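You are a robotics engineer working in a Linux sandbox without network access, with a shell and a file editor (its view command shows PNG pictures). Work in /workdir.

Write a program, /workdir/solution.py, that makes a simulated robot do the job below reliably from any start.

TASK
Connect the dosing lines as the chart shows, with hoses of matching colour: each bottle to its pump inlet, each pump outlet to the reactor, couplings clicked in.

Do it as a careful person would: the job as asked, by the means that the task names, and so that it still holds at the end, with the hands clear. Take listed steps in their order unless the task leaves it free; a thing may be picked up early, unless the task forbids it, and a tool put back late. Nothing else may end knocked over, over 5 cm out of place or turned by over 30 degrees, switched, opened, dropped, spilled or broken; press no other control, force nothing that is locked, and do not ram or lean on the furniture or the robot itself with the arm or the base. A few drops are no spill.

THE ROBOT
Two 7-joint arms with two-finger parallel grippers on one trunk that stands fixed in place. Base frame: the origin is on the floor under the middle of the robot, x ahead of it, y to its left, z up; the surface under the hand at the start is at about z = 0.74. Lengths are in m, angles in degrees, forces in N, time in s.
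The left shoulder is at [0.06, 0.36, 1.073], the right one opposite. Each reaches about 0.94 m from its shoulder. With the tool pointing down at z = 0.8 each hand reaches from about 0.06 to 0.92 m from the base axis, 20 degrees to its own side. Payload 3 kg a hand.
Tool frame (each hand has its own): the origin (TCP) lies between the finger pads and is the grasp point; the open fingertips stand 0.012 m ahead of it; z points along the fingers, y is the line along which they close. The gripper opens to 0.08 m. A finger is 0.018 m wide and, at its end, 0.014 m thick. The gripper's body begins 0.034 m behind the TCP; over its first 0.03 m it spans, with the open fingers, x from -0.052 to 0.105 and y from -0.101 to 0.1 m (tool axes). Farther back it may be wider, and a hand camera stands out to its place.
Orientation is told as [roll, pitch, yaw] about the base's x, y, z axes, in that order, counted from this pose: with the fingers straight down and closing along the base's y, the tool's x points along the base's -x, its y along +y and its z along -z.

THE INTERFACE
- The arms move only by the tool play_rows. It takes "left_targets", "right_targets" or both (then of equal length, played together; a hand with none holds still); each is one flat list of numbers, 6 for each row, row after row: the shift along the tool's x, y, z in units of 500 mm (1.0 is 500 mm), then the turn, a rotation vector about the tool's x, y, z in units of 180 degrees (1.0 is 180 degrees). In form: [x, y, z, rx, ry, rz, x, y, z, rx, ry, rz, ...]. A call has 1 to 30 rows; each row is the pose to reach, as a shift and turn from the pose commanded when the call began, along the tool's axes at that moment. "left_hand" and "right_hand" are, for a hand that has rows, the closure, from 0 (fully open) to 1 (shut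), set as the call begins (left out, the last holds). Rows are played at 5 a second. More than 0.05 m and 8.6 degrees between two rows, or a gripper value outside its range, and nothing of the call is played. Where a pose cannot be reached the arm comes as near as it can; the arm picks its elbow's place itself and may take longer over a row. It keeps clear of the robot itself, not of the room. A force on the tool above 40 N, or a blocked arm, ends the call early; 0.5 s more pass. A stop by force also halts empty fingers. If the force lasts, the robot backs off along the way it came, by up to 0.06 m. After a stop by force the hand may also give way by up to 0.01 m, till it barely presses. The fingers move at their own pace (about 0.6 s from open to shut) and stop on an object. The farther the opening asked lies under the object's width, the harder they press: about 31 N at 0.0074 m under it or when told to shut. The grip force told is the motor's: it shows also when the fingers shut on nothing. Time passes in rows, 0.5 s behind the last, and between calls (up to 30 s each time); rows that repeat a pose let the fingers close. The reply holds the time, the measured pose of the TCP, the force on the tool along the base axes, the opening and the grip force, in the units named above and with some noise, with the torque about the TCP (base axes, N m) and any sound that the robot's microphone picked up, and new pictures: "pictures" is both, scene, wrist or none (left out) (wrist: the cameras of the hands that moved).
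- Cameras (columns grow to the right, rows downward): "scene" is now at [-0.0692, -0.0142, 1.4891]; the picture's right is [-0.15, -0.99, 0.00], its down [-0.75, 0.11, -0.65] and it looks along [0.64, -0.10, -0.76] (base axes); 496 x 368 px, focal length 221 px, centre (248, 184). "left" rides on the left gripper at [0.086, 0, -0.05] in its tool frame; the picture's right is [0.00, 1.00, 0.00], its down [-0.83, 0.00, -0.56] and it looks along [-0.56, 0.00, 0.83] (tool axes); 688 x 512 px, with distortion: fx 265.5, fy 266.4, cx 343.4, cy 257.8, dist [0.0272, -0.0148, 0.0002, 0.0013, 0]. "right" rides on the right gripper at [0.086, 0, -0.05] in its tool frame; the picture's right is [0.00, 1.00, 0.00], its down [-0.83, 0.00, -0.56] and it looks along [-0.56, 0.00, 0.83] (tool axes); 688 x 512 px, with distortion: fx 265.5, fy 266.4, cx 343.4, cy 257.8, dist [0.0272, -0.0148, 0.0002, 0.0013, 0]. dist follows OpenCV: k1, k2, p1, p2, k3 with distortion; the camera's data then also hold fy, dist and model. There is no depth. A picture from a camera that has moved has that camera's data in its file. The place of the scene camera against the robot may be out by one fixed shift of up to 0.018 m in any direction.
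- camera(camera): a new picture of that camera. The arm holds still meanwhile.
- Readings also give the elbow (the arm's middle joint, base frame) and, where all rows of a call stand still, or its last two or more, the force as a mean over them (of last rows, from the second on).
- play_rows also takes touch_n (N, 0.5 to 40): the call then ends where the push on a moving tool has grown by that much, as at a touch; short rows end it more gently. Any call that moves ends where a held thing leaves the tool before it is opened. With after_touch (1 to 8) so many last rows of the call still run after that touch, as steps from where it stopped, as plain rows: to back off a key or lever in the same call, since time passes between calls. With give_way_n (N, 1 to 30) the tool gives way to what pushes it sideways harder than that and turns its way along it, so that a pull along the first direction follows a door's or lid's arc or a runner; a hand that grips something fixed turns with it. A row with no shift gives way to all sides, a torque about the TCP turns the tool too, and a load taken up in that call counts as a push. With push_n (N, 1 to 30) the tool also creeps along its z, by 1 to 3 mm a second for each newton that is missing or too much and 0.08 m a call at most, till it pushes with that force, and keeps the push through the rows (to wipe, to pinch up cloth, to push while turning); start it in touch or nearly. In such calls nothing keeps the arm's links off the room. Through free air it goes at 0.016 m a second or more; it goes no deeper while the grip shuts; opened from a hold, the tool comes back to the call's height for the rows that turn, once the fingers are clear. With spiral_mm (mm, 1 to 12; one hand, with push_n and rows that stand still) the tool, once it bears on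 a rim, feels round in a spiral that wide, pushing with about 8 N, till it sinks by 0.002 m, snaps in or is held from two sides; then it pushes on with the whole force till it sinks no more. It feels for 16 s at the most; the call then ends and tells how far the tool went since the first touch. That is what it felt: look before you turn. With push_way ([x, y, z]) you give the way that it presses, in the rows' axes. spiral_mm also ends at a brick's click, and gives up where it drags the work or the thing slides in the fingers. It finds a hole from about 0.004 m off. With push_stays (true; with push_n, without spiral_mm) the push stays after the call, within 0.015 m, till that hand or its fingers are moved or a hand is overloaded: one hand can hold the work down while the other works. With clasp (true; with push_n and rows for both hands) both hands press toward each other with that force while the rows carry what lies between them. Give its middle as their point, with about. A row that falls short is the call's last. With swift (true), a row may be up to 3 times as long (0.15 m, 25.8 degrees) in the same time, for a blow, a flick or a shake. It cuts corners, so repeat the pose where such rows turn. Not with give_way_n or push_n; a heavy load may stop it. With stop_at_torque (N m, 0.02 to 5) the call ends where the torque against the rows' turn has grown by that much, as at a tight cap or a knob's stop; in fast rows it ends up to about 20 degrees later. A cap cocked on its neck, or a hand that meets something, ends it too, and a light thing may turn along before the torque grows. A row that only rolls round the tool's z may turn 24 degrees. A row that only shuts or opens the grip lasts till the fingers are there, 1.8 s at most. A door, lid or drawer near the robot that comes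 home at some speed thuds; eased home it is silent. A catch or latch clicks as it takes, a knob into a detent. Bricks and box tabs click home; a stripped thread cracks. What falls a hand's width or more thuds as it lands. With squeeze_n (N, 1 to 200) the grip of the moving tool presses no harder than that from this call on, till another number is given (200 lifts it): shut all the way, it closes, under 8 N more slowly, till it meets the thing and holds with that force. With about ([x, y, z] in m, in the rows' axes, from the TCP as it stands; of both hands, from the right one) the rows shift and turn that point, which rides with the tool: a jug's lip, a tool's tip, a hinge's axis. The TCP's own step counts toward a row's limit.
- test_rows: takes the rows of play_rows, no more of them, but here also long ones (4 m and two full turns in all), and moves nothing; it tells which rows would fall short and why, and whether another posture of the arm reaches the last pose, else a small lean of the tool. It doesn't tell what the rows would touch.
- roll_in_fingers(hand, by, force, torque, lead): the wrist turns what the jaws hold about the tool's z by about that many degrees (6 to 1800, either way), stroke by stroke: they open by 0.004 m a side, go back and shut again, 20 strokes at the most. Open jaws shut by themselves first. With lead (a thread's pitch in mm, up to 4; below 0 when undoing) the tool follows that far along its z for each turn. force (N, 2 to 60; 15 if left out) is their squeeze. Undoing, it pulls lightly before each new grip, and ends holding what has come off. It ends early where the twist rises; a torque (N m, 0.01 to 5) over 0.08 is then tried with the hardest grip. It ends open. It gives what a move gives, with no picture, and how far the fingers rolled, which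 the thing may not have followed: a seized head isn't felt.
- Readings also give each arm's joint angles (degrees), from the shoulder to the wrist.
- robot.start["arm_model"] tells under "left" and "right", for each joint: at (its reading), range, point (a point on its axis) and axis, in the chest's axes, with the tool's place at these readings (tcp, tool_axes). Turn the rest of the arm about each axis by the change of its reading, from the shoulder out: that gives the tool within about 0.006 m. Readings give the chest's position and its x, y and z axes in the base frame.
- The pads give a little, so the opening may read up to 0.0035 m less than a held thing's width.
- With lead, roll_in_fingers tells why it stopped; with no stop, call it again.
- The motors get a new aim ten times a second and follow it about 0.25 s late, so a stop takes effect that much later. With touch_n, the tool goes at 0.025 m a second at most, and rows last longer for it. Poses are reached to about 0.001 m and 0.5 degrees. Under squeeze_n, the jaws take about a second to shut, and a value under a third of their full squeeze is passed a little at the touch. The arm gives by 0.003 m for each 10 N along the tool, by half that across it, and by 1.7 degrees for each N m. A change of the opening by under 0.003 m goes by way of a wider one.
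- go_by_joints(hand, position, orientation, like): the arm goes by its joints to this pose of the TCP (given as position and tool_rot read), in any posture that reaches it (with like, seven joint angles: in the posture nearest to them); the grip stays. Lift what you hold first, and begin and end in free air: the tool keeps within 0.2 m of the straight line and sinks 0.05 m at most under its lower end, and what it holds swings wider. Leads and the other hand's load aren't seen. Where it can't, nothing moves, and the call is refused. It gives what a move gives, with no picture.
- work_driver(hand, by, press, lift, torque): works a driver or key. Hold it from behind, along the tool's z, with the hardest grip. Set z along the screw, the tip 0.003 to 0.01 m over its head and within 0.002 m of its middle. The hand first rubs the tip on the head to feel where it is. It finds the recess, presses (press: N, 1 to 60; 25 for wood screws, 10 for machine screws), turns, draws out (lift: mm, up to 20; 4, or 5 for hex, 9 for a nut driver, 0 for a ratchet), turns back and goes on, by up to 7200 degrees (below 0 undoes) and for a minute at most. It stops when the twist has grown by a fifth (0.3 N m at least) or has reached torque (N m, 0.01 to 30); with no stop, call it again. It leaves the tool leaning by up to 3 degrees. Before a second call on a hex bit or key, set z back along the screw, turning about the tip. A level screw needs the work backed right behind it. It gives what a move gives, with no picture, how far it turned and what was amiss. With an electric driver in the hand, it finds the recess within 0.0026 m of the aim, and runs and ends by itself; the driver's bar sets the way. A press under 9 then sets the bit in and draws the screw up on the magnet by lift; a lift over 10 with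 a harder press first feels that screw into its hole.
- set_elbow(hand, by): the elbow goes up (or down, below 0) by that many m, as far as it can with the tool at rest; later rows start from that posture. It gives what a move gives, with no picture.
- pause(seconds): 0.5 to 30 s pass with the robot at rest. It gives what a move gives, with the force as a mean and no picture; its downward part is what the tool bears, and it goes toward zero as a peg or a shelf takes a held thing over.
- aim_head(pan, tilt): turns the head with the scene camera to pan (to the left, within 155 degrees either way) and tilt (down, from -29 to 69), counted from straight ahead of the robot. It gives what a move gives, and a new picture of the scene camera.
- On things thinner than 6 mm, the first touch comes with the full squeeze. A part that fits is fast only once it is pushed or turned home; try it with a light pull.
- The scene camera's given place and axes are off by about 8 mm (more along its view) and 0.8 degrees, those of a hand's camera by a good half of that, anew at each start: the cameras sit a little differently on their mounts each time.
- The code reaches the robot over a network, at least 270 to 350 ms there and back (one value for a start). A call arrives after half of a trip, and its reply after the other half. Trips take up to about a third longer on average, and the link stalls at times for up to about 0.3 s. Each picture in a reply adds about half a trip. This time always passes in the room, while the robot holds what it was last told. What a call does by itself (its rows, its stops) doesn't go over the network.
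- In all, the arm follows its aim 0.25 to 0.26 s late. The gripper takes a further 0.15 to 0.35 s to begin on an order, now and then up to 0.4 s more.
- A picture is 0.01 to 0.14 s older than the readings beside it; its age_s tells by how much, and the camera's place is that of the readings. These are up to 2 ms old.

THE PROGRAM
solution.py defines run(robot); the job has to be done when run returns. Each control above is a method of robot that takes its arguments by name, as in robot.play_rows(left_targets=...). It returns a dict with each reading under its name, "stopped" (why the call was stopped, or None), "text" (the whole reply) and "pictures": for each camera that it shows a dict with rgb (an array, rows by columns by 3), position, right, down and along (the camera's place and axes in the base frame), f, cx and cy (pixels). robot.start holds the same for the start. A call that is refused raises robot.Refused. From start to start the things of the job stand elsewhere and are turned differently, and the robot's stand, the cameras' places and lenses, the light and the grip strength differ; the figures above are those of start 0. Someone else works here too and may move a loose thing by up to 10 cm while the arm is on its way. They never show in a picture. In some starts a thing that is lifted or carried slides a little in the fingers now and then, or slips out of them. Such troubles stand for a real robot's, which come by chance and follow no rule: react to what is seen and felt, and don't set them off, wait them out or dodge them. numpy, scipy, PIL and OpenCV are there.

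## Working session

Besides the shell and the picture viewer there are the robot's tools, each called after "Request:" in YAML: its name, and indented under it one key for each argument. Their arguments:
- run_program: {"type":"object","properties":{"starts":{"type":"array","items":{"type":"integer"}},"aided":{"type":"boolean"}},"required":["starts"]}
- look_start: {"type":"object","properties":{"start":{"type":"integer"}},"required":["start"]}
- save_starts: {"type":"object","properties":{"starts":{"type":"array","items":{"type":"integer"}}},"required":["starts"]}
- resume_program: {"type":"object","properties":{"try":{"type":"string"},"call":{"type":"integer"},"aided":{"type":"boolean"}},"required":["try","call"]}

Start 0 reads:
clock: 0.0
left_position: [0.5201, 0.1375, 1.0317]
left_tool_rot: [0.0, 0.0, 0.0]
left_contact_force: [-0.3, 0.2, 0.6]
left_moment: [0.01, 0.02, -0.01]
left_finger_gap: 0.0801
left_grasp_force: 0.1
left_joint angles: [20.5, -3.7, 5.2, 129.0, 0.4, 54.7, 25.5]
left_elbow: [0.1143, 0.3297, 1.3941]
right_position: [0.5266, -0.2454, 1.1161]
right_tool_rot: [0.0, 0.0, 0.0]
right_contact_force: [-0.3, -0.4, -0.3]
right_moment: [0.01, -0.02, 0.0]
right_finger_gap: 0.0797
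right_grasp_force: 0.0
right_joint angles: [6.3, -13.5, 6.9, 126.7, 1.8, 66.7, 12.4]
right_elbow: [0.0664, -0.3485, 1.3985]
chest position: [-0.0, -0.0001, 1.0729]
chest axes: [[1.0, 0.0, 0.0], [0.0, 1.0, 0.0], [0.0, 0.0, 1.0]]
head pan, tilt: [-8.5, 49.6]
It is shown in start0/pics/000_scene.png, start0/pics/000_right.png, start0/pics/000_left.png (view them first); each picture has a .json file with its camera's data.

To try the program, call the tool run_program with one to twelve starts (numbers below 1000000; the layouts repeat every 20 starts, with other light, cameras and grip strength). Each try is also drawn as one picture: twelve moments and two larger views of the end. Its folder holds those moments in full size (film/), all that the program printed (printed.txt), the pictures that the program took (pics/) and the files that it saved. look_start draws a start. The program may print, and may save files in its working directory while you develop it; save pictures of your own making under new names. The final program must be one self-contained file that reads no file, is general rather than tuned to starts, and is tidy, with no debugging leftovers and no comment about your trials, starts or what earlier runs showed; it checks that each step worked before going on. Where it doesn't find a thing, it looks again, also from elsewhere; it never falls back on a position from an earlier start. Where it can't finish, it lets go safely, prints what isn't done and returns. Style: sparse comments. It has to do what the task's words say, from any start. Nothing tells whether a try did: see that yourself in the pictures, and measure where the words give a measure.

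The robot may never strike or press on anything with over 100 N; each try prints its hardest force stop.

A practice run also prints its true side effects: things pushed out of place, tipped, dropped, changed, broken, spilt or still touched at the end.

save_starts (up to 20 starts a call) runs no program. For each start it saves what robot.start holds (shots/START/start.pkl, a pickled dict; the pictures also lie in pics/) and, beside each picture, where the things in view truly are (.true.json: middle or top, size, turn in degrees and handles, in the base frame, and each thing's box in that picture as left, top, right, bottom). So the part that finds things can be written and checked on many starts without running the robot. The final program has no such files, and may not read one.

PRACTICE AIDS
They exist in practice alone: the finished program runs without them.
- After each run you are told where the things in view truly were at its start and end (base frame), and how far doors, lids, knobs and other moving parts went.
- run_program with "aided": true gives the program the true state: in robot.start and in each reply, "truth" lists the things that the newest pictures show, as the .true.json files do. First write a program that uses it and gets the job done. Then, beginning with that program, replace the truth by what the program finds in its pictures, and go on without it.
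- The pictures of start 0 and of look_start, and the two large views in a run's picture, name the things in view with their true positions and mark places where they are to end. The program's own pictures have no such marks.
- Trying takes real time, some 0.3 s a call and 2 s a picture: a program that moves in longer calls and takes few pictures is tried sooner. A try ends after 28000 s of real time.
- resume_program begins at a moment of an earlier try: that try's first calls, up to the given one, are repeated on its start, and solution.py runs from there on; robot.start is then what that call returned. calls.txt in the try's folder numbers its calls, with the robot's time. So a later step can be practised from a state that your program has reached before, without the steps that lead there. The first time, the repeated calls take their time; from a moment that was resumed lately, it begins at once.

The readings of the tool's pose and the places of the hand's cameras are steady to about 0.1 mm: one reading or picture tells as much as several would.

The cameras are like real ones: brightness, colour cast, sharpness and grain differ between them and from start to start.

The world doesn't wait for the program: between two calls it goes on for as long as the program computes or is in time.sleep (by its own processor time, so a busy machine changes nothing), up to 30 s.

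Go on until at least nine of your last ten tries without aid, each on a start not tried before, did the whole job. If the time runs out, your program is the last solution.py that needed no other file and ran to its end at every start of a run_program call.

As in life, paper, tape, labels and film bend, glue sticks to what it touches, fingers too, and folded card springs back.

```bash
cd /workdir; ls -laR . | head -50; cat start0/pics/*.json; nproc; free -g; python3 -c "import numpy, scipy, cv2, PIL; print(numpy.__version__, scipy.__version__, cv2.__version__, PIL.__version__)"
```

```text
.:
total 16
drwxr-xr-x  4 agent agent 4096 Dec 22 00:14 .
drwxr-xr-x 22 root  root  4096 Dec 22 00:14 ..
drwxr-xr-x  2 agent agent 4096 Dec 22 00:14 pics
drwxr-xr-x  3 agent agent 4096 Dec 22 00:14 start0

./pics:
total 8
drwxr-xr-x 2 agent agent 4096 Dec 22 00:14 .
drwxr-xr-x 4 agent agent 4096 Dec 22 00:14 ..

./start0:
total 12
drwxr-xr-x 3 agent agent 4096 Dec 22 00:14 .
drwxr-xr-x 4 agent agent 4096 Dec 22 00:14 ..
drwxr-xr-x 2 agent agent 4096 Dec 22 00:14 pics

./start0/pics:
total 1124
drwxr-xr-x 2 agent agent   4096 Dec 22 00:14 .
drwxr-xr-x 3 agent agent   4096 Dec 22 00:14 ..
-rw-r--r-- 1 agent agent    274 Jan  1  1970 000_left.json
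-rw-r--r-- 1 agent agent 440668 Jan  1  1970 000_left.png
-rw-r--r-- 1 agent agent    275 Jan  1  1970 000_right.json
-rw-r--r-- 1 agent agent 422363 Jan  1  1970 000_right.png
-rw-r--r-- 1 agent agent    198 Jan  1  1970 000_scene.json
-rw-r--r-- 1 agent agent 259587 Jan  1  1970 000_scene.png
{"position": [0.4343, 0.1373, 1.082], "right": [0.0012, 1.0, -0.0001], "down": [0.8277, -0.0009, 0.5613], "along": [0.5613, -0.0008, -0.8277], "f": 265.5, "cx": 343.4, "cy": 257.8, "fy": 266.4, "dist": [0.0272, -0.0148, 0.0002, 0.0013, 0], "model": "radial", "age_s": 0.049}{"position": [0.4407, -0.2451, 1.168], "right": [0.0011, 1.0, -0.0003], "down": [0.8275, -0.0007, 0.5615], "along": [0.5615, -0.0009, -0.8275], "f": 265.5, "cx": 343.4, "cy": 257.8, "fy": 266.4, "dist": [0.0272, -0.0148, 0.0002, 0.0013, 0], "model": "radial", "age_s": 0.029}{"position": [-0.0692, -0.0142, 1.4891], "right": [-0.1479, -0.989, 0.0], "down": [-0.7526, 0.1126, -0.6488], "along": [0.6416, -0.096, -0.761], "f": 221.4, "cx": 248.0, "cy": 184.0, "age_s": 0.049}2
               total        used        free      shared  buff/cache   available
Mem:               3           0           3           0           0           3
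Swap:              0           0           0
2.3.5 1.16.1 4.12.0 12.3.0
```

View /workdir/start0/pics/000_scene.png

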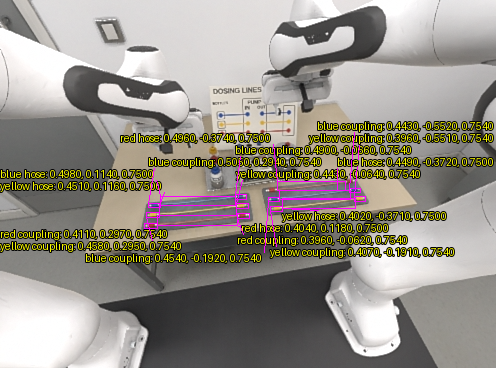

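View /workdir/start0/pics/000_left.png

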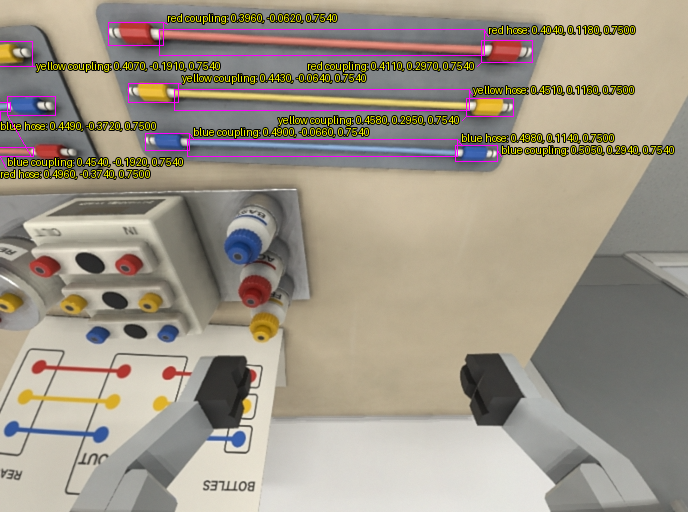

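View /workdir/start0/pics/000_right.png

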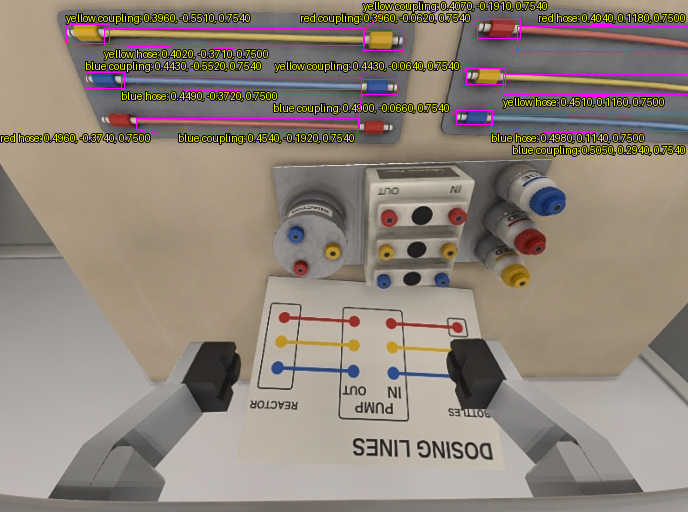

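Request:
save_starts:
  starts: [0,1,2,3,4,5,6,7,8,9,10,11,12,13,14,15,16,17,18,19]

```text
shots/0: start.pkl, pics/000_scene.true.json, pics/000_right.true.json, pics/000_left.true.json
shots/1: start.pkl, pics/000_scene.true.json, pics/000_right.true.json, pics/000_left.true.json
shots/2: start.pkl, pics/000_scene.true.json, pics/000_right.true.json, pics/000_left.true.json
shots/3: start.pkl, pics/000_scene.true.json, pics/000_right.true.json, pics/000_left.true.json
shots/4: start.pkl, pics/000_scene.true.json, pics/000_right.true.json, pics/000_left.true.json
shots/5: start.pkl, pics/000_scene.true.json, pics/000_right.true.json, pics/000_left.true.json
shots/6: start.pkl, pics/000_scene.true.json, pics/000_right.true.json, pics/000_left.true.json
shots/7: start.pkl, pics/000_scene.true.json, pics/000_right.true.json, pics/000_left.true.json
shots/8: start.pkl, pics/000_scene.true.json, pics/000_right.true.json, pics/000_left.true.json
shots/9: start.pkl, pics/000_scene.true.json, pics/000_right.true.json, pics/000_left.true.json
shots/10: start.pkl, pics/000_scene.true.json, pics/000_right.true.json, pics/000_left.true.json
shots/11: start.pkl, pics/000_scene.true.json, pics/000_right.true.json, pics/000_left.true.json
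shots/12: start.pkl, pics/000_scene.true.json, pics/000_right.true.json, pics/000_left.true.json
shots/13: start.pkl, pics/000_scene.true.json, pics/000_right.true.json, pics/000_left.true.json
shots/14: start.pkl, pics/000_scene.true.json, pics/000_right.true.json, pics/000_left.true.json
shots/15: start.pkl, pics/000_scene.true.json, pics/000_right.true.json, pics/000_left.true.json
shots/16: start.pkl, pics/000_scene.true.json, pics/000_right.true.json, pics/000_left.true.json
shots/17: start.pkl, pics/000_scene.true.json, pics/000_right.true.json, pics/000_left.true.json
shots/18: start.pkl, pics/000_scene.true.json, pics/000_right.true.json, pics/000_left.true.json
shots/19: start.pkl, pics/000_scene.true.json, pics/000_right.true.json, pics/000_left.true.json
```

Request:
look_start:
  start: 1

```text
clock: 0.0
left_position: [0.4269, 0.3881, 1.0341]
left_tool_rot: [0.0, 0.0, 0.0]
left_contact_force: [0.2, 0.0, 0.0]
left_moment: [-0.03, -0.01, -0.02]
left_finger_gap: 0.08
left_grasp_force: 0.0
left_joint angles: [-6.3, -29.6, 1.9, 153.7, 1.1, 55.8, -5.3]
left_elbow: [-0.0235, 0.3456, 1.391]
right_position: [0.5922, -0.0308, 1.0519]
right_tool_rot: [0.0, 0.0, 0.0]
right_contact_force: [-0.2, -0.3, 0.8]
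right_moment: [0.02, 0.02, -0.03]
right_finger_gap: 0.0801
right_grasp_force: 0.0
right_joint angles: [27.0, 14.4, 5.2, 102.6, -1.4, 63.1, 32.7]
right_elbow: [0.1941, -0.2818, 1.3593]
chest position: [0.0001, -0.0001, 1.0729]
chest axes: [[1.0, 0.0, 0.0], [0.0, 1.0, 0.0], [0.0, 0.0, 1.0]]
head pan, tilt: [1.9, 53.8]
pictures: runs/002_start1/pics/000_scene.png, runs/002_start1/pics/000_right.png, runs/002_start1/pics/000_left.png
```

```bash
cd /workdir; ls shots/0 shots/0/pics; cat shots/0/pics/000_right.true.json; echo; python3 -c "
import pickle
d=pickle.load(open('shots/0/start.pkl','rb'))
for k,v in d.items():
    if k=='pictures':
        for c,p in v.items(): print(c,{a:(b if a!='rgb' else b.shape) for a,b in p.items()})
    else: print(k,':',v)
"
```

```text
shots/0:
pics
start.pkl

shots/0/pics:
000_left.json
000_left.png
000_left.true.json
000_right.json
000_right.png
000_right.true.json
000_scene.json
000_scene.png
000_scene.true.json
{"time_s": 0.0, "things": [{"name": "red hose", "centre": [0.404, 0.118, 0.75], "corners": [[0.397, -0.037, 0.754], [0.397, -0.037, 0.754], [0.41, 0.272, 0.754], [0.41, 0.272, 0.754]], "top_z": 0.754, "box": [517, 26, 705, 51]}, {"name": "red coupling", "centre": [0.411, 0.297, 0.754], "size": [0.016, 0.016, 0.04], "yaw": 132.0, "tilt": 90, "foot_top_z": [0.746, 0.762]}, {"name": "red coupling", "centre": [0.396, -0.062, 0.754], "size": [0.016, 0.016, 0.04], "yaw": 130.0, "tilt": 90, "foot_top_z": [0.746, 0.762], "box": [477, 19, 520, 38]}, {"name": "yellow hose", "centre": [0.451, 0.116, 0.75], "corners": [[0.444, -0.039, 0.754], [0.444, -0.039, 0.754], [0.457, 0.27, 0.754], [0.457, 0.27, 0.754]], "top_z": 0.754, "box": [503, 74, 709, 94]}, {"name": "yellow coupling", "centre": [0.458, 0.295, 0.754], "size": [0.016, 0.016, 0.04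], "yaw": 132.0, "tilt": 90, "foot_top_z": [0.746, 0.762]}, {"name": "yellow coupling", "centre": [0.443, -0.064, 0.754], "size": [0.016, 0.016, 0.04], "yaw": 130.0, "tilt": 90, "foot_top_z": [0.746, 0.762], "box": [466, 68, 505, 84]}, {"name": "blue hose", "centre": [0.498, 0.114, 0.75], "corners": [[0.491, -0.041, 0.754], [0.491, -0.041, 0.754], [0.504, 0.269, 0.754], [0.504, 0.269, 0.754]], "top_z": 0.754, "box": [491, 115, 701, 131]}, {"name": "blue coupling", "centre": [0.505, 0.294, 0.754], "size": [0.016, 0.016, 0.04], "yaw": 132.0, "tilt": 90, "foot_top_z": [0.746, 0.762], "box": [696, 123, 711, 136]}, {"name": "blue coupling", "centre": [0.49, -0.066, 0.754], "size": [0.016, 0.016, 0.04], "yaw": 130.0, "tilt": 90, "foot_top_z": [0.746, 0.762], "box": [456, 110, 492, 124]}, {"name": "yellow hose", "centre": [0.402, -0.371, 0.75], "corners": [[0.397, -0.526, 0.754], [0.397, -0.526, 0.754], [0.406, -0.216, 0.754], [0.406, -0.216, 0.754]], "top_z": 0.754, "box": [104, 28, 364, 45]}, {"name": "yellow coupling", "centre": [0.407, -0.191, 0.754], "size": [0.016, 0.016, 0.04], "yaw": 133.0, "tilt": 90, "foot_top_z": [0.746, 0.762], "box": [363, 31, 403, 50]}, {"name": "yellow coupling", "centre": [0.396, -0.551, 0.754], "size": [0.016, 0.016, 0.04], "yaw": 131.0, "tilt": 90, "foot_top_z": [0.746, 0.762], "box": [66, 24, 109, 43]}, {"name": "blue hose", "centre": [0.449, -0.372, 0.75], "corners": [[0.444, -0.527, 0.754], [0.444, -0.527, 0.754], [0.453, -0.217, 0.754], [0.453, -0.217, 0.754]], "top_z": 0.754, "box": [121, 77, 361, 89]}, {"name": "blue coupling", "centre": [0.454, -0.192, 0.754], "size": [0.016, 0.016, 0.04], "yaw": 133.0, "tilt": 90, "foot_top_z": [0.746, 0.762], "box": [361, 79, 397, 94]}, {"name": "blue coupling", "centre": [0.443, -0.552, 0.754], "size":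 [0.016, 0.016, 0.04], "yaw": 131.0, "tilt": 90, "foot_top_z": [0.746, 0.762], "box": [85, 72, 124, 88]}, {"name": "red hose", "centre": [0.496, -0.374, 0.75], "corners": [[0.491, -0.529, 0.754], [0.491, -0.529, 0.754], [0.5, -0.219, 0.754], [0.5, -0.219, 0.754]], "top_z": 0.754, "box": [136, 118, 359, 129]}]}
stopped : None
text : clock: 0.0
left_position: [0.5201, 0.1375, 1.0317]
left_tool_rot: [0.0, 0.0, 0.0]
left_contact_force: [-0.3, 0.2, 0.6]
left_moment: [0.01, 0.02, -0.01]
left_finger_gap: 0.0801
left_grasp_force: 0.1
left_joint angles: [20.5, -3.7, 5.2, 129.0, 0.4, 54.7, 25.5]
left_elbow: [0.1143, 0.3297, 1.3941]
right_position: [0.5266, -0.2454, 1.1161]
right_tool_rot: [0.0, 0.0, 0.0]
right_contact_force: [-0.3, -0.4, -0.3]
right_moment: [0.01, -0.02, 0.0]
right_finger_gap: 0.0797
right_grasp_force: 0.0
right_joint angles: [6.3, -13.5, 6.9, 126.7, 1.8, 66.7, 12.4]
right_elbow: [0.0664, -0.3485, 1.3985]
chest position: [-0.0, -0.0001, 1.0729]
chest axes: [[1.0, 0.0, 0.0], [0.0, 1.0, 0.0], [0.0, 0.0, 1.0]]
head pan, tilt: [-8.5, 49.6]
clock : 0.0
left_position : [0.5201, 0.1375, 1.0317]
left_tool_rot : [0.0, 0.0, 0.0]
left_contact_force : [-0.3, 0.2, 0.6]
left_moment : [0.01, 0.02, -0.01]
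left_finger_gap : 0.0801
left_grasp_force : 0.1
left_joint angles : [20.5, -3.7, 5.2, 129.0, 0.4, 54.7, 25.5]
left_elbow : [0.1143, 0.3297, 1.3941]
right_position : [0.5266, -0.2454, 1.1161]
right_tool_rot : [0.0, 0.0, 0.0]
right_contact_force : [-0.3, -0.4, -0.3]
right_moment : [0.01, -0.02, 0.0]
right_finger_gap : 0.0797
right_grasp_force : 0.0
right_joint angles : [6.3, -13.5, 6.9, 126.7, 1.8, 66.7, 12.4]
right_elbow : [0.0664, -0.3485, 1.3985]
chest position : [-0.0, -0.0001, 1.0729]
chest axes : [[1.0, 0.0, 0.0], [0.0, 1.0, 0.0], [0.0, 0.0, 1.0]]
head pan, tilt : [-8.5, 49.6]
scene {'position': array([-0.0692, -0.0142,  1.4891]), 'right': array([-0.1479, -0.989 ,  0.    ]), 'down': array([-0.7526,  0.1126, -0.6488]), 'along': array([ 0.6416, -0.096 , -0.761 ]), 'f': 221.4, 'cx': 248.0, 'cy': 184.0, 'age_s': 0.049, 'rgb': (368, 496, 3)}
right {'position': array([ 0.4407, -0.2451,  1.168 ]), 'right': array([ 1.1e-03,  1.0e+00, -3.0e-04]), 'down': array([ 8.275e-01, -7.000e-04,  5.615e-01]), 'along': array([ 0.5615, -0.0009, -0.8275]), 'f': 265.5, 'cx': 343.4, 'cy': 257.8, 'fy': 266.4, 'dist': array([ 0.0272, -0.0148,  0.0002,  0.0013,  0.    ]), 'model': 'radial', 'age_s': 0.029, 'rgb': (512, 688, 3)}
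left {'position': array([0.4343, 0.1373, 1.082 ]), 'right': array([ 1.2e-03,  1.0e+00, -1.0e-04]), 'down': array([ 0.8277, -0.0009,  0.5613]), 'along': array([ 5.613e-01, -8.000e-04, -8.277e-01]), 'f': 265.5, 'cx': 343.4, 'cy': 257.8, 'fy': 266.4, 'dist': array([ 0.0272, -0.0148,  0.0002,  0.0013,  0.    ]), 'model': 'radial', 'age_s': 0.049, 'rgb': (512, 688, 3)}
arm_model : {'left': {'at': [20.53, -3.7, 5.21, 129.03, 0.41, 54.66, 25.5], 'range': [[-164.0, 164.0], [-99.0, 99.0], [-164.0, 164.0], [6.0, 174.0], [-164.0, 164.0], [-33.0, 179.0], [-209.0, 119.0]], 'point': [[0.06, 0.36, 0.0], [0.06, 0.36, 0.0], [0.0409, 0.3672, 0.3153], [0.115, 0.3314, 0.3206], [0.4406, 0.1755, 0.1658], [0.4406, 0.1755, 0.1658], [0.52, 0.1376, 0.0588]], 'axis': [[0.0, 0.0, -1.0], [0.3508, 0.9365, 0.0], [0.0605, -0.0227, -0.9979], [0.4342, 0.9008, 0.0059], [-0.7363, 0.3511, 0.5785], [0.4305, 0.9026, 0.0], [0.0001, -0.0001, 1.0]], 'slides': [False, False, False, False, False, False, False], 'tcp': [0.52, 0.1376, -0.0412], 'tool_axes': [[-1.0, 0.0, 0.0001], [0.0, 1.0, 0.0001], [-0.0001, 0.0001, -1.0]]}, 'right': {'at': [6.34, -13.51, 6.92, 126.72, 1.75, 66.7, 12.38], 'range': [[-164.0, 164.0], [-99.0, 99.0], [-164.0, 164.0], [6.0, 174.0], [-164.0, 164.0], [-33.0, 179.0], [-209.0, 119.0]], 'point': [[0.06, -0.36, 0.0], [0.06, -0.36, 0.0], [-0.0134, -0.3682, 0.3073], [0.0647, -0.3495, 0.3264], [0.4405, -0.2644, 0.2502], [0.4405, -0.2644, 0.2502], [0.5265, -0.2455, 0.1432]], 'axis': [[0.0, 0.0, 1.0], [-0.1104, 0.9939, 0.0], [-0.2322, -0.0258, 0.9723], [-0.2261, 0.9737, -0.0282], [0.8971, 0.1969, -0.3956], [-0.2144, 0.9767, -0.0001], [0.0001, 0.0, -1.0]], 'slides': [False, False, False, False, False, False, False], 'tcp': [0.5265, -0.2455, 0.0432], 'tool_axes': [[-1.0, -0.0001, -0.0001], [-0.0001,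 1.0, 0.0], [0.0001, 0.0, -1.0]]}}
```

```bash
cd /workdir; mkdir -p dev; python3 -c "
from PIL import Image
for g in range(2):
    W=Image.new('RGB',(496*4,368*3))
    for i in range(10):
        im=Image.open(f'shots/{g*10+i}/pics/000_scene.png')
        W.paste(im,((i%4)*496,(i//4)*368))
    W.save(f'dev/scenes{g}.png')
"
```

```text
(no output)
```

View /workdir/dev/scenes0.png

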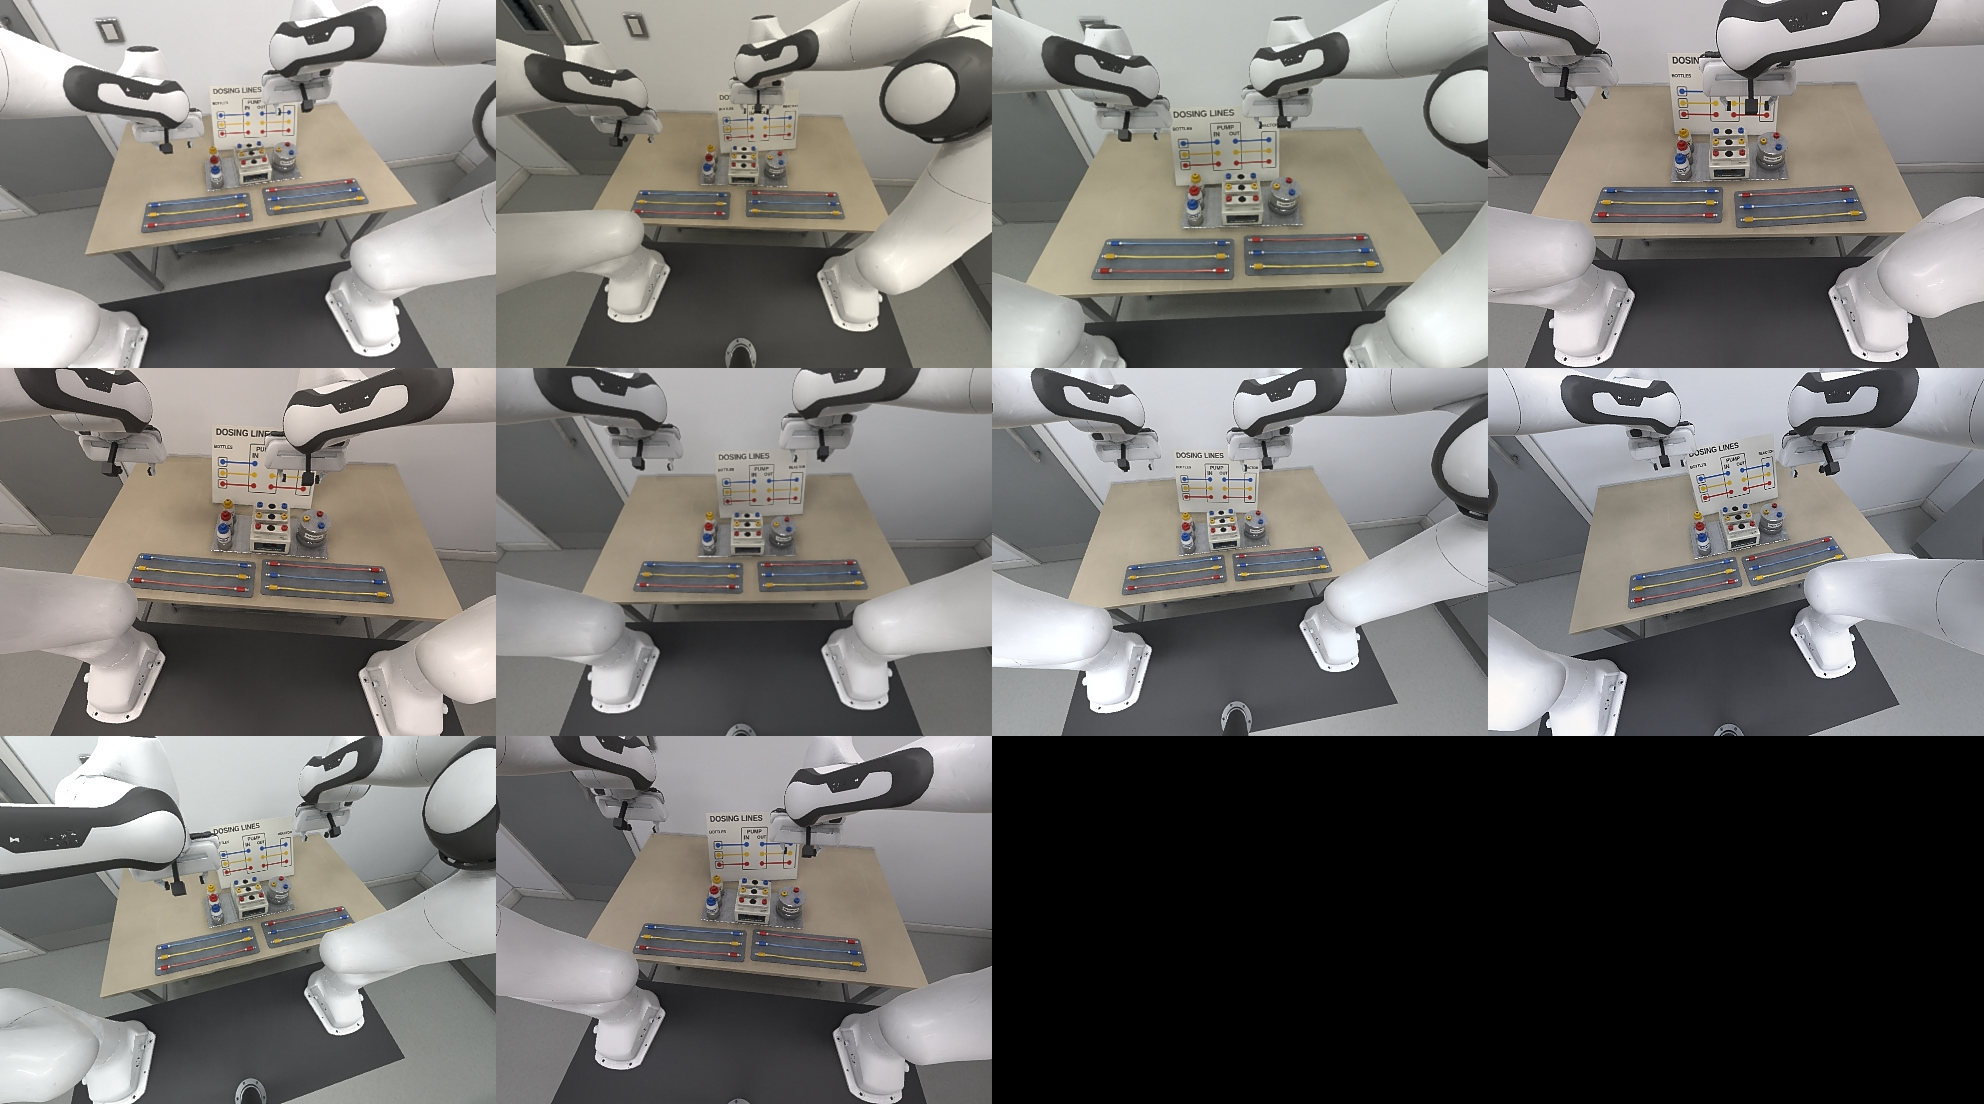

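View /workdir/dev/scenes1.png

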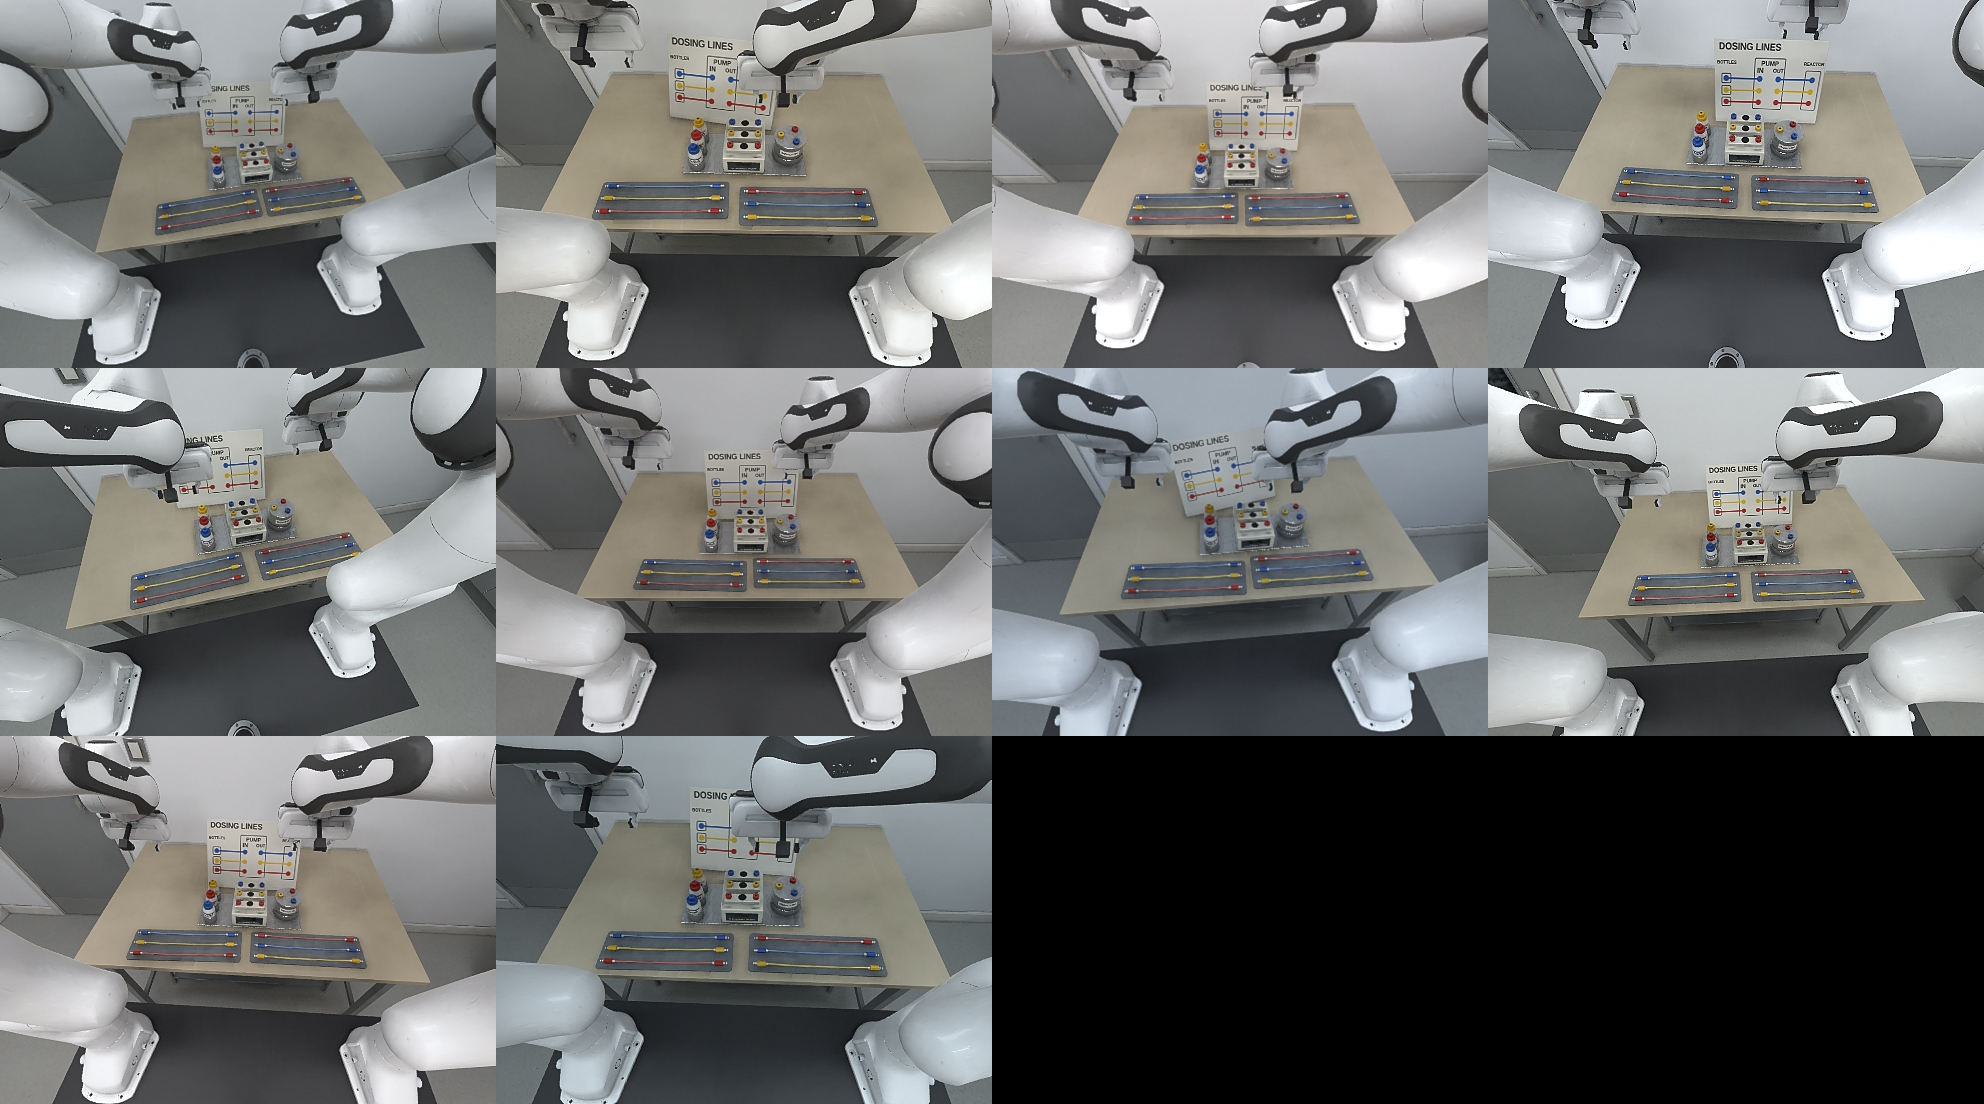

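```bash
cd /workdir; python3 -c "
import json,pickle
import numpy as np
for s in range(20):
    d=pickle.load(open(f'shots/{s}/start.pkl','rb'))
    seen={}
    for c in ['scene','left','right']:
        for t in json.load(open(f'shots/{s}/pics/000_{c}.true.json'))['things']:
            seen[(t['name'],tuple(t['centre']))]=t
    print(s,d['left_position'],d['right_position'],d['chest position'], set(k[0] for k in seen) if s==0 else '')
    for k,t in seen.items():
        if 'hose' in k[0]:
            c=np.array(t['corners']); v=c[2]-c[0]
            print('    ',k, 'len %.3f yaw %.1f'%(np.linalg.norm(v),np.degrees(np.arctan2(v[1],v[0]))))
" | head -150
```

```text
0 [0.5201, 0.1375, 1.0317] [0.5266, -0.2454, 1.1161] [-0.0, -0.0001, 1.0729] {'blue hose', 'red coupling', 'red hose', 'blue coupling', 'yellow hose', 'yellow coupling'}
     ('red hose', (0.404, 0.118, 0.75)) len 0.309 yaw 87.6
     ('yellow hose', (0.451, 0.116, 0.75)) len 0.309 yaw 87.6
     ('blue hose', (0.498, 0.114, 0.75)) len 0.310 yaw 87.6
     ('yellow hose', (0.402, -0.371, 0.75)) len 0.310 yaw 88.3
     ('blue hose', (0.449, -0.372, 0.75)) len 0.310 yaw 88.3
     ('red hose', (0.496, -0.374, 0.75)) len 0.310 yaw 88.3
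1 [0.4269, 0.3881, 1.0341] [0.5922, -0.0308, 1.0519] [0.0001, -0.0001, 1.0729] 
     ('red hose', (0.288, 0.284, 0.75)) len 0.310 yaw -89.3
     ('yellow hose', (0.335, 0.285, 0.75)) len 0.310 yaw -89.3
     ('blue hose', (0.382, 0.285, 0.75)) len 0.310 yaw -89.3
     ('yellow hose', (0.309, -0.218, 0.75)) len 0.310 yaw -89.4
     ('blue hose', (0.356, -0.217, 0.75)) len 0.310 yaw -89.4
     ('red hose', (0.403, -0.217, 0.75)) len 0.310 yaw -89.4
2 [0.5735, 0.2652, 1.0501] [0.6156, -0.1369, 1.0544] [-0.0, -0.0, 1.0729] 
     ('red hose', (0.297, 0.215, 0.75)) len 0.309 yaw 88.0
     ('yellow hose', (0.344, 0.214, 0.75)) len 0.310 yaw 88.0
     ('blue hose', (0.391, 0.212, 0.75)) len 0.310 yaw 88.0
     ('yellow hose', (0.297, -0.249, 0.75)) len 0.310 yaw -90.9
     ('blue hose', (0.344, -0.249, 0.75)) len 0.310 yaw -90.9
     ('red hose', (0.391, -0.25, 0.75)) len 0.310 yaw -90.9
3 [0.535, 0.3993, 1.0459] [0.4081, -0.0436, 1.1021] [-0.0, 0.0001, 1.0732] 
     ('red hose', (0.305, 0.247, 0.75)) len 0.311 yaw -90.9
     ('yellow hose', (0.352, 0.246, 0.75)) len 0.310 yaw -90.9
     ('blue hose', (0.399, 0.245, 0.75)) len 0.310 yaw -90.9
     ('yellow hose', (0.294, -0.229, 0.75)) len 0.310 yaw -86.9
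     ('blue hose', (0.341, -0.226, 0.75)) len 0.310 yaw -86.9
     ('red hose', (0.388, -0.224, 0.75)) len 0.309 yaw -86.9
4 [0.4678, 0.3765, 1.0654] [0.4789, -0.0786, 1.0559] [-0.0001, -0.0001, 1.0729] 
     ('red hose', (0.293, 0.249, 0.75)) len 0.310 yaw -91.3
     ('yellow hose', (0.34, 0.248, 0.75)) len 0.310 yaw -91.3
     ('blue hose', (0.387, 0.247, 0.75)) len 0.310 yaw -91.3
     ('yellow hose', (0.303, -0.205, 0.75)) len 0.310 yaw -90.0
     ('blue hose', (0.35, -0.205, 0.75)) len 0.310 yaw -90.0
     ('red hose', (0.397, -0.205, 0.75)) len 0.310 yaw -90.0
5 [0.5452, 0.2701, 1.1083] [0.5506, -0.2225, 1.1312] [-0.0002, -0.0001, 1.0733] 
     ('red hose', (0.298, 0.207, 0.75)) len 0.310 yaw 88.0
     ('yellow hose', (0.345, 0.205, 0.75)) len 0.309 yaw 88.0
     ('blue hose', (0.392, 0.204, 0.75)) len 0.310 yaw 88.0
     ('yellow hose', (0.3, -0.287, 0.75)) len 0.310 yaw -89.1
     ('blue hose', (0.347, -0.286, 0.75)) len 0.310 yaw -89.1
     ('red hose', (0.394, -0.286, 0.75)) len 0.310 yaw -89.1
6 [0.6157, 0.254, 1.0812] [0.5199, -0.1713, 1.1075] [0.0001, -0.0001, 1.073] 
     ('red hose', (0.303, 0.195, 0.75)) len 0.310 yaw -90.0
     ('yellow hose', (0.35, 0.195, 0.75)) len 0.310 yaw -90.0
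     ('blue hose', (0.397, 0.195, 0.75)) len 0.310 yaw -90.0
     ('yellow hose', (0.294, -0.269, 0.75)) len 0.310 yaw 88.0
     ('blue hose', (0.34, -0.27, 0.75)) len 0.310 yaw 88.0
     ('red hose', (0.387, -0.272, 0.75)) len 0.310 yaw 88.0
7 [0.6109, 0.0207, 1.074] [0.4207, -0.3909, 1.105] [0.0, -0.0001, 1.073] 
     ('red hose', (0.297, 0.059, 0.75)) len 0.310 yaw 88.5
     ('yellow hose', (0.344, 0.058, 0.75)) len 0.310 yaw 88.5
     ('blue hose', (0.391, 0.057, 0.75)) len 0.310 yaw 88.5
     ('yellow hose', (0.289, -0.398, 0.75)) len 0.310 yaw -87.8
     ('blue hose', (0.336, -0.396, 0.75)) len 0.309 yaw -87.8
     ('red hose', (0.383, -0.395, 0.75)) len 0.309 yaw -87.8
8 [0.3317, 0.0515, 1.1308] [0.5216, -0.4334, 1.078] [0.0002, 0.0001, 1.073] 
     ('red hose', (0.289, 0.058, 0.75)) len 0.310 yaw -90.6
     ('yellow hose', (0.336, 0.057, 0.75)) len 0.310 yaw -90.6
     ('blue hose', (0.383, 0.057, 0.75)) len 0.310 yaw -90.6
     ('yellow hose', (0.291, -0.414, 0.75)) len 0.310 yaw -90.9
     ('blue hose', (0.338, -0.415, 0.75)) len 0.310 yaw -90.9
     ('red hose', (0.385, -0.415, 0.75)) len 0.310 yaw -90.9
9 [0.5522, 0.4037, 1.0842] [0.5066, -0.1129, 1.0725] [-0.0001, 0.0, 1.0731] 
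     ('red hose', (0.287, 0.247, 0.75)) len 0.310 yaw -88.7
     ('yellow hose', (0.334, 0.248, 0.75)) len 0.310 yaw -88.7
     ('blue hose', (0.381, 0.249, 0.75)) len 0.310 yaw -88.7
     ('yellow hose', (0.303, -0.205, 0.75)) len 0.310 yaw -90.0
     ('blue hose', (0.35, -0.205, 0.75)) len 0.310 yaw -90.0
     ('red hose', (0.397, -0.205, 0.75)) len 0.310 yaw -90.0
10 [0.6215, 0.1178, 1.059] [0.5147, -0.2696, 1.1009] [-0.0001, -0.0, 1.0731] 
     ('red hose', (0.301, 0.095, 0.75)) len 0.309 yaw -88.0
     ('yellow hose', (0.348, 0.096, 0.75)) len 0.310 yaw -88.0
     ('blue hose', (0.395, 0.098, 0.75)) len 0.310 yaw -88.0
     ('yellow hose', (0.303, -0.355, 0.75)) len 0.310 yaw -90.0
     ('blue hose', (0.35, -0.355, 0.75)) len 0.310 yaw -90.0
     ('red hose', (0.397, -0.355, 0.75)) len 0.310 yaw -90.0
11 [0.5005, 0.3384, 1.1257] [0.48, -0.0712, 1.0391] [-0.0, 0.0001, 1.0731] 
     ('red hose', (0.296, 0.281, 0.75)) len 0.310 yaw -89.1
     ('yellow hose', (0.343, 0.281, 0.75)) len 0.310 yaw -89.1
     ('blue hose', (0.39, 0.282, 0.75)) len 0.310 yaw -89.1
     ('yellow hose', (0.278, -0.184, 0.75)) len 0.310 yaw -90.2
     ('blue hose', (0.325, -0.184, 0.75)) len 0.310 yaw -90.2
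     ('red hose', (0.372, -0.184, 0.75)) len 0.310 yaw -90.2
12 [0.5634, 0.3242, 1.0934] [0.5668, -0.1113, 1.0952] [0.0002, -0.0, 1.073] 
     ('red hose', (0.303, 0.247, 0.75)) len 0.310 yaw -89.3
     ('yellow hose', (0.35, 0.248, 0.75)) len 0.310 yaw -89.3
     ('blue hose', (0.397, 0.248, 0.75)) len 0.310 yaw -89.3
     ('yellow hose', (0.3, -0.209, 0.75)) len 0.310 yaw -88.5
     ('blue hose', (0.347, -0.208, 0.75)) len 0.310 yaw -88.5
     ('red hose', (0.394, -0.207, 0.75)) len 0.310 yaw -88.5
13 [0.5907, 0.3642, 1.0984] [0.6331, -0.169, 1.1224] [-0.0, 0.0002, 1.0732] 
     ('red hose', (0.294, 0.204, 0.75)) len 0.310 yaw -91.5
     ('yellow hose', (0.341, 0.203, 0.75)) len 0.310 yaw -91.5
     ('blue hose', (0.388, 0.201, 0.75)) len 0.310 yaw -91.5
     ('yellow hose', (0.291, -0.275, 0.75)) len 0.310 yaw -88.7
     ('blue hose', (0.338, -0.275, 0.75)) len 0.310 yaw -88.7
     ('red hose', (0.385, -0.274, 0.75)) len 0.310 yaw -88.7
14 [0.4067, 0.0561, 1.0936] [0.5712, -0.3873, 1.0605] [0.0001, -0.0, 1.0732] 
     ('red hose', (0.291, 0.1, 0.75)) len 0.310 yaw -87.4
     ('yellow hose', (0.338, 0.102, 0.75)) len 0.310 yaw -87.4
     ('blue hose', (0.385, 0.104, 0.75)) len 0.309 yaw -87.4
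     ('yellow hose', (0.297, -0.38, 0.75)) len 0.310 yaw -88.9
     ('blue hose', (0.344, -0.379, 0.75)) len 0.310 yaw -88.9
     ('red hose', (0.391, -0.378, 0.75)) len 0.310 yaw -88.9
15 [0.5992, 0.3266, 1.0836] [0.624, -0.1944, 1.0363] [0.0002, 0.0, 1.073] 
     ('red hose', (0.343, 0.202, 0.75)) len 0.310 yaw -91.3
     ('yellow hose', (0.39, 0.201, 0.75)) len 0.310 yaw -91.3
     ('blue hose', (0.437, 0.2, 0.75)) len 0.310 yaw -91.3
     ('yellow hose', (0.353, -0.255, 0.75)) len 0.310 yaw -90.0
     ('blue hose', (0.4, -0.255, 0.75)) len 0.310 yaw -90.0
     ('red hose', (0.447, -0.255, 0.75)) len 0.310 yaw -90.0
16 [0.535, 0.2376, 1.0528] [0.4995, -0.1773, 1.0382] [-0.0001, -0.0002, 1.0731] 
     ('red hose', (0.341, 0.165, 0.75)) len 0.310 yaw 87.4
     ('yellow hose', (0.388, 0.163, 0.75)) len 0.310 yaw 87.4
     ('blue hose', (0.434, 0.161, 0.75)) len 0.310 yaw 87.4
     ('yellow hose', (0.348, -0.29, 0.75)) len 0.310 yaw -90.2
     ('blue hose', (0.395, -0.29, 0.75)) len 0.310 yaw -90.2
     ('red hose', (0.442, -0.29, 0.75)) len 0.310 yaw -90.2
17 [0.526, 0.269, 1.0922] [0.4802, -0.1853, 1.1203] [-0.0001, 0.0001, 1.0729] 
     ('red hose', (0.396, 0.186, 0.75)) len 0.310 yaw -90.7
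     ('yellow hose', (0.443, 0.185, 0.75)) len 0.310 yaw -90.7
     ('blue hose', (0.49, 0.185, 0.75)) len 0.310 yaw -90.7
     ('yellow hose', (0.387, -0.289, 0.75)) len 0.310 yaw -91.1
     ('blue hose', (0.434, -0.29, 0.75)) len 0.310 yaw -91.1
     ('red hose', (0.481, -0.291, 0.75)) len 0.310 yaw -91.1
18 [0.5753, 0.3793, 1.054] [0.5332, -0.1564, 1.1027] [-0.0001, 0.0001, 1.0728] 
     ('red hose', (0.345, 0.259, 0.75)) len 0.310 yaw -88.2
     ('yellow hose', (0.392, 0.261, 0.75)) len 0.310 yaw -88.2
     ('blue hose', (0.439, 0.262, 0.75)) len 0.310 yaw -88.3
     ('yellow hose', (0.353, -0.205, 0.75)) len 0.310 yaw -90.0
     ('blue hose', (0.4, -0.205, 0.75)) len 0.310 yaw -90.0
     ('red hose', (0.447, -0.205, 0.75)) len 0.310 yaw -90.0
19 [0.4682, 0.3268, 1.1223] [0.4057, -0.0631, 1.1104] [0.0, -0.0001, 1.0729] 
     ('red hose', (0.284, 0.26, 0.75)) len 0.310 yaw -89.3
     ('yellow hose', (0.331, 0.26, 0.75)) len 0.310 yaw -89.3
     ('blue hose', (0.378, 0.261, 0.75)) len 0.310 yaw -89.3
     ('yellow hose', (0.288, -0.221, 0.75)) len 0.310 yaw -90.6
     ('blue hose', (0.335, -0.222, 0.75)) len 0.310 yaw -90.6
     ('red hose', (0.382, -0.222, 0.75)) len 0.310 yaw -90.6
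```

```bash
cd /workdir; python3 -c "
from PIL import Image
im=Image.open('shots/0/pics/000_right.png').crop((250,140,600,320)).resize((1750,900),Image.BICUBIC); im.save('dev/a.png')
im=Image.open('shots/0/pics/000_left.png').crop((0,0,350,360)).resize((1400,1440),Image.BICUBIC); im.save('dev/b.png')
im=Image.open('shots/19/pics/000_scene.png').crop((80,40,420,260)).resize((1700,1100),Image.BICUBIC); im.save('dev/c.png')
"
```

```text
(no output)
```

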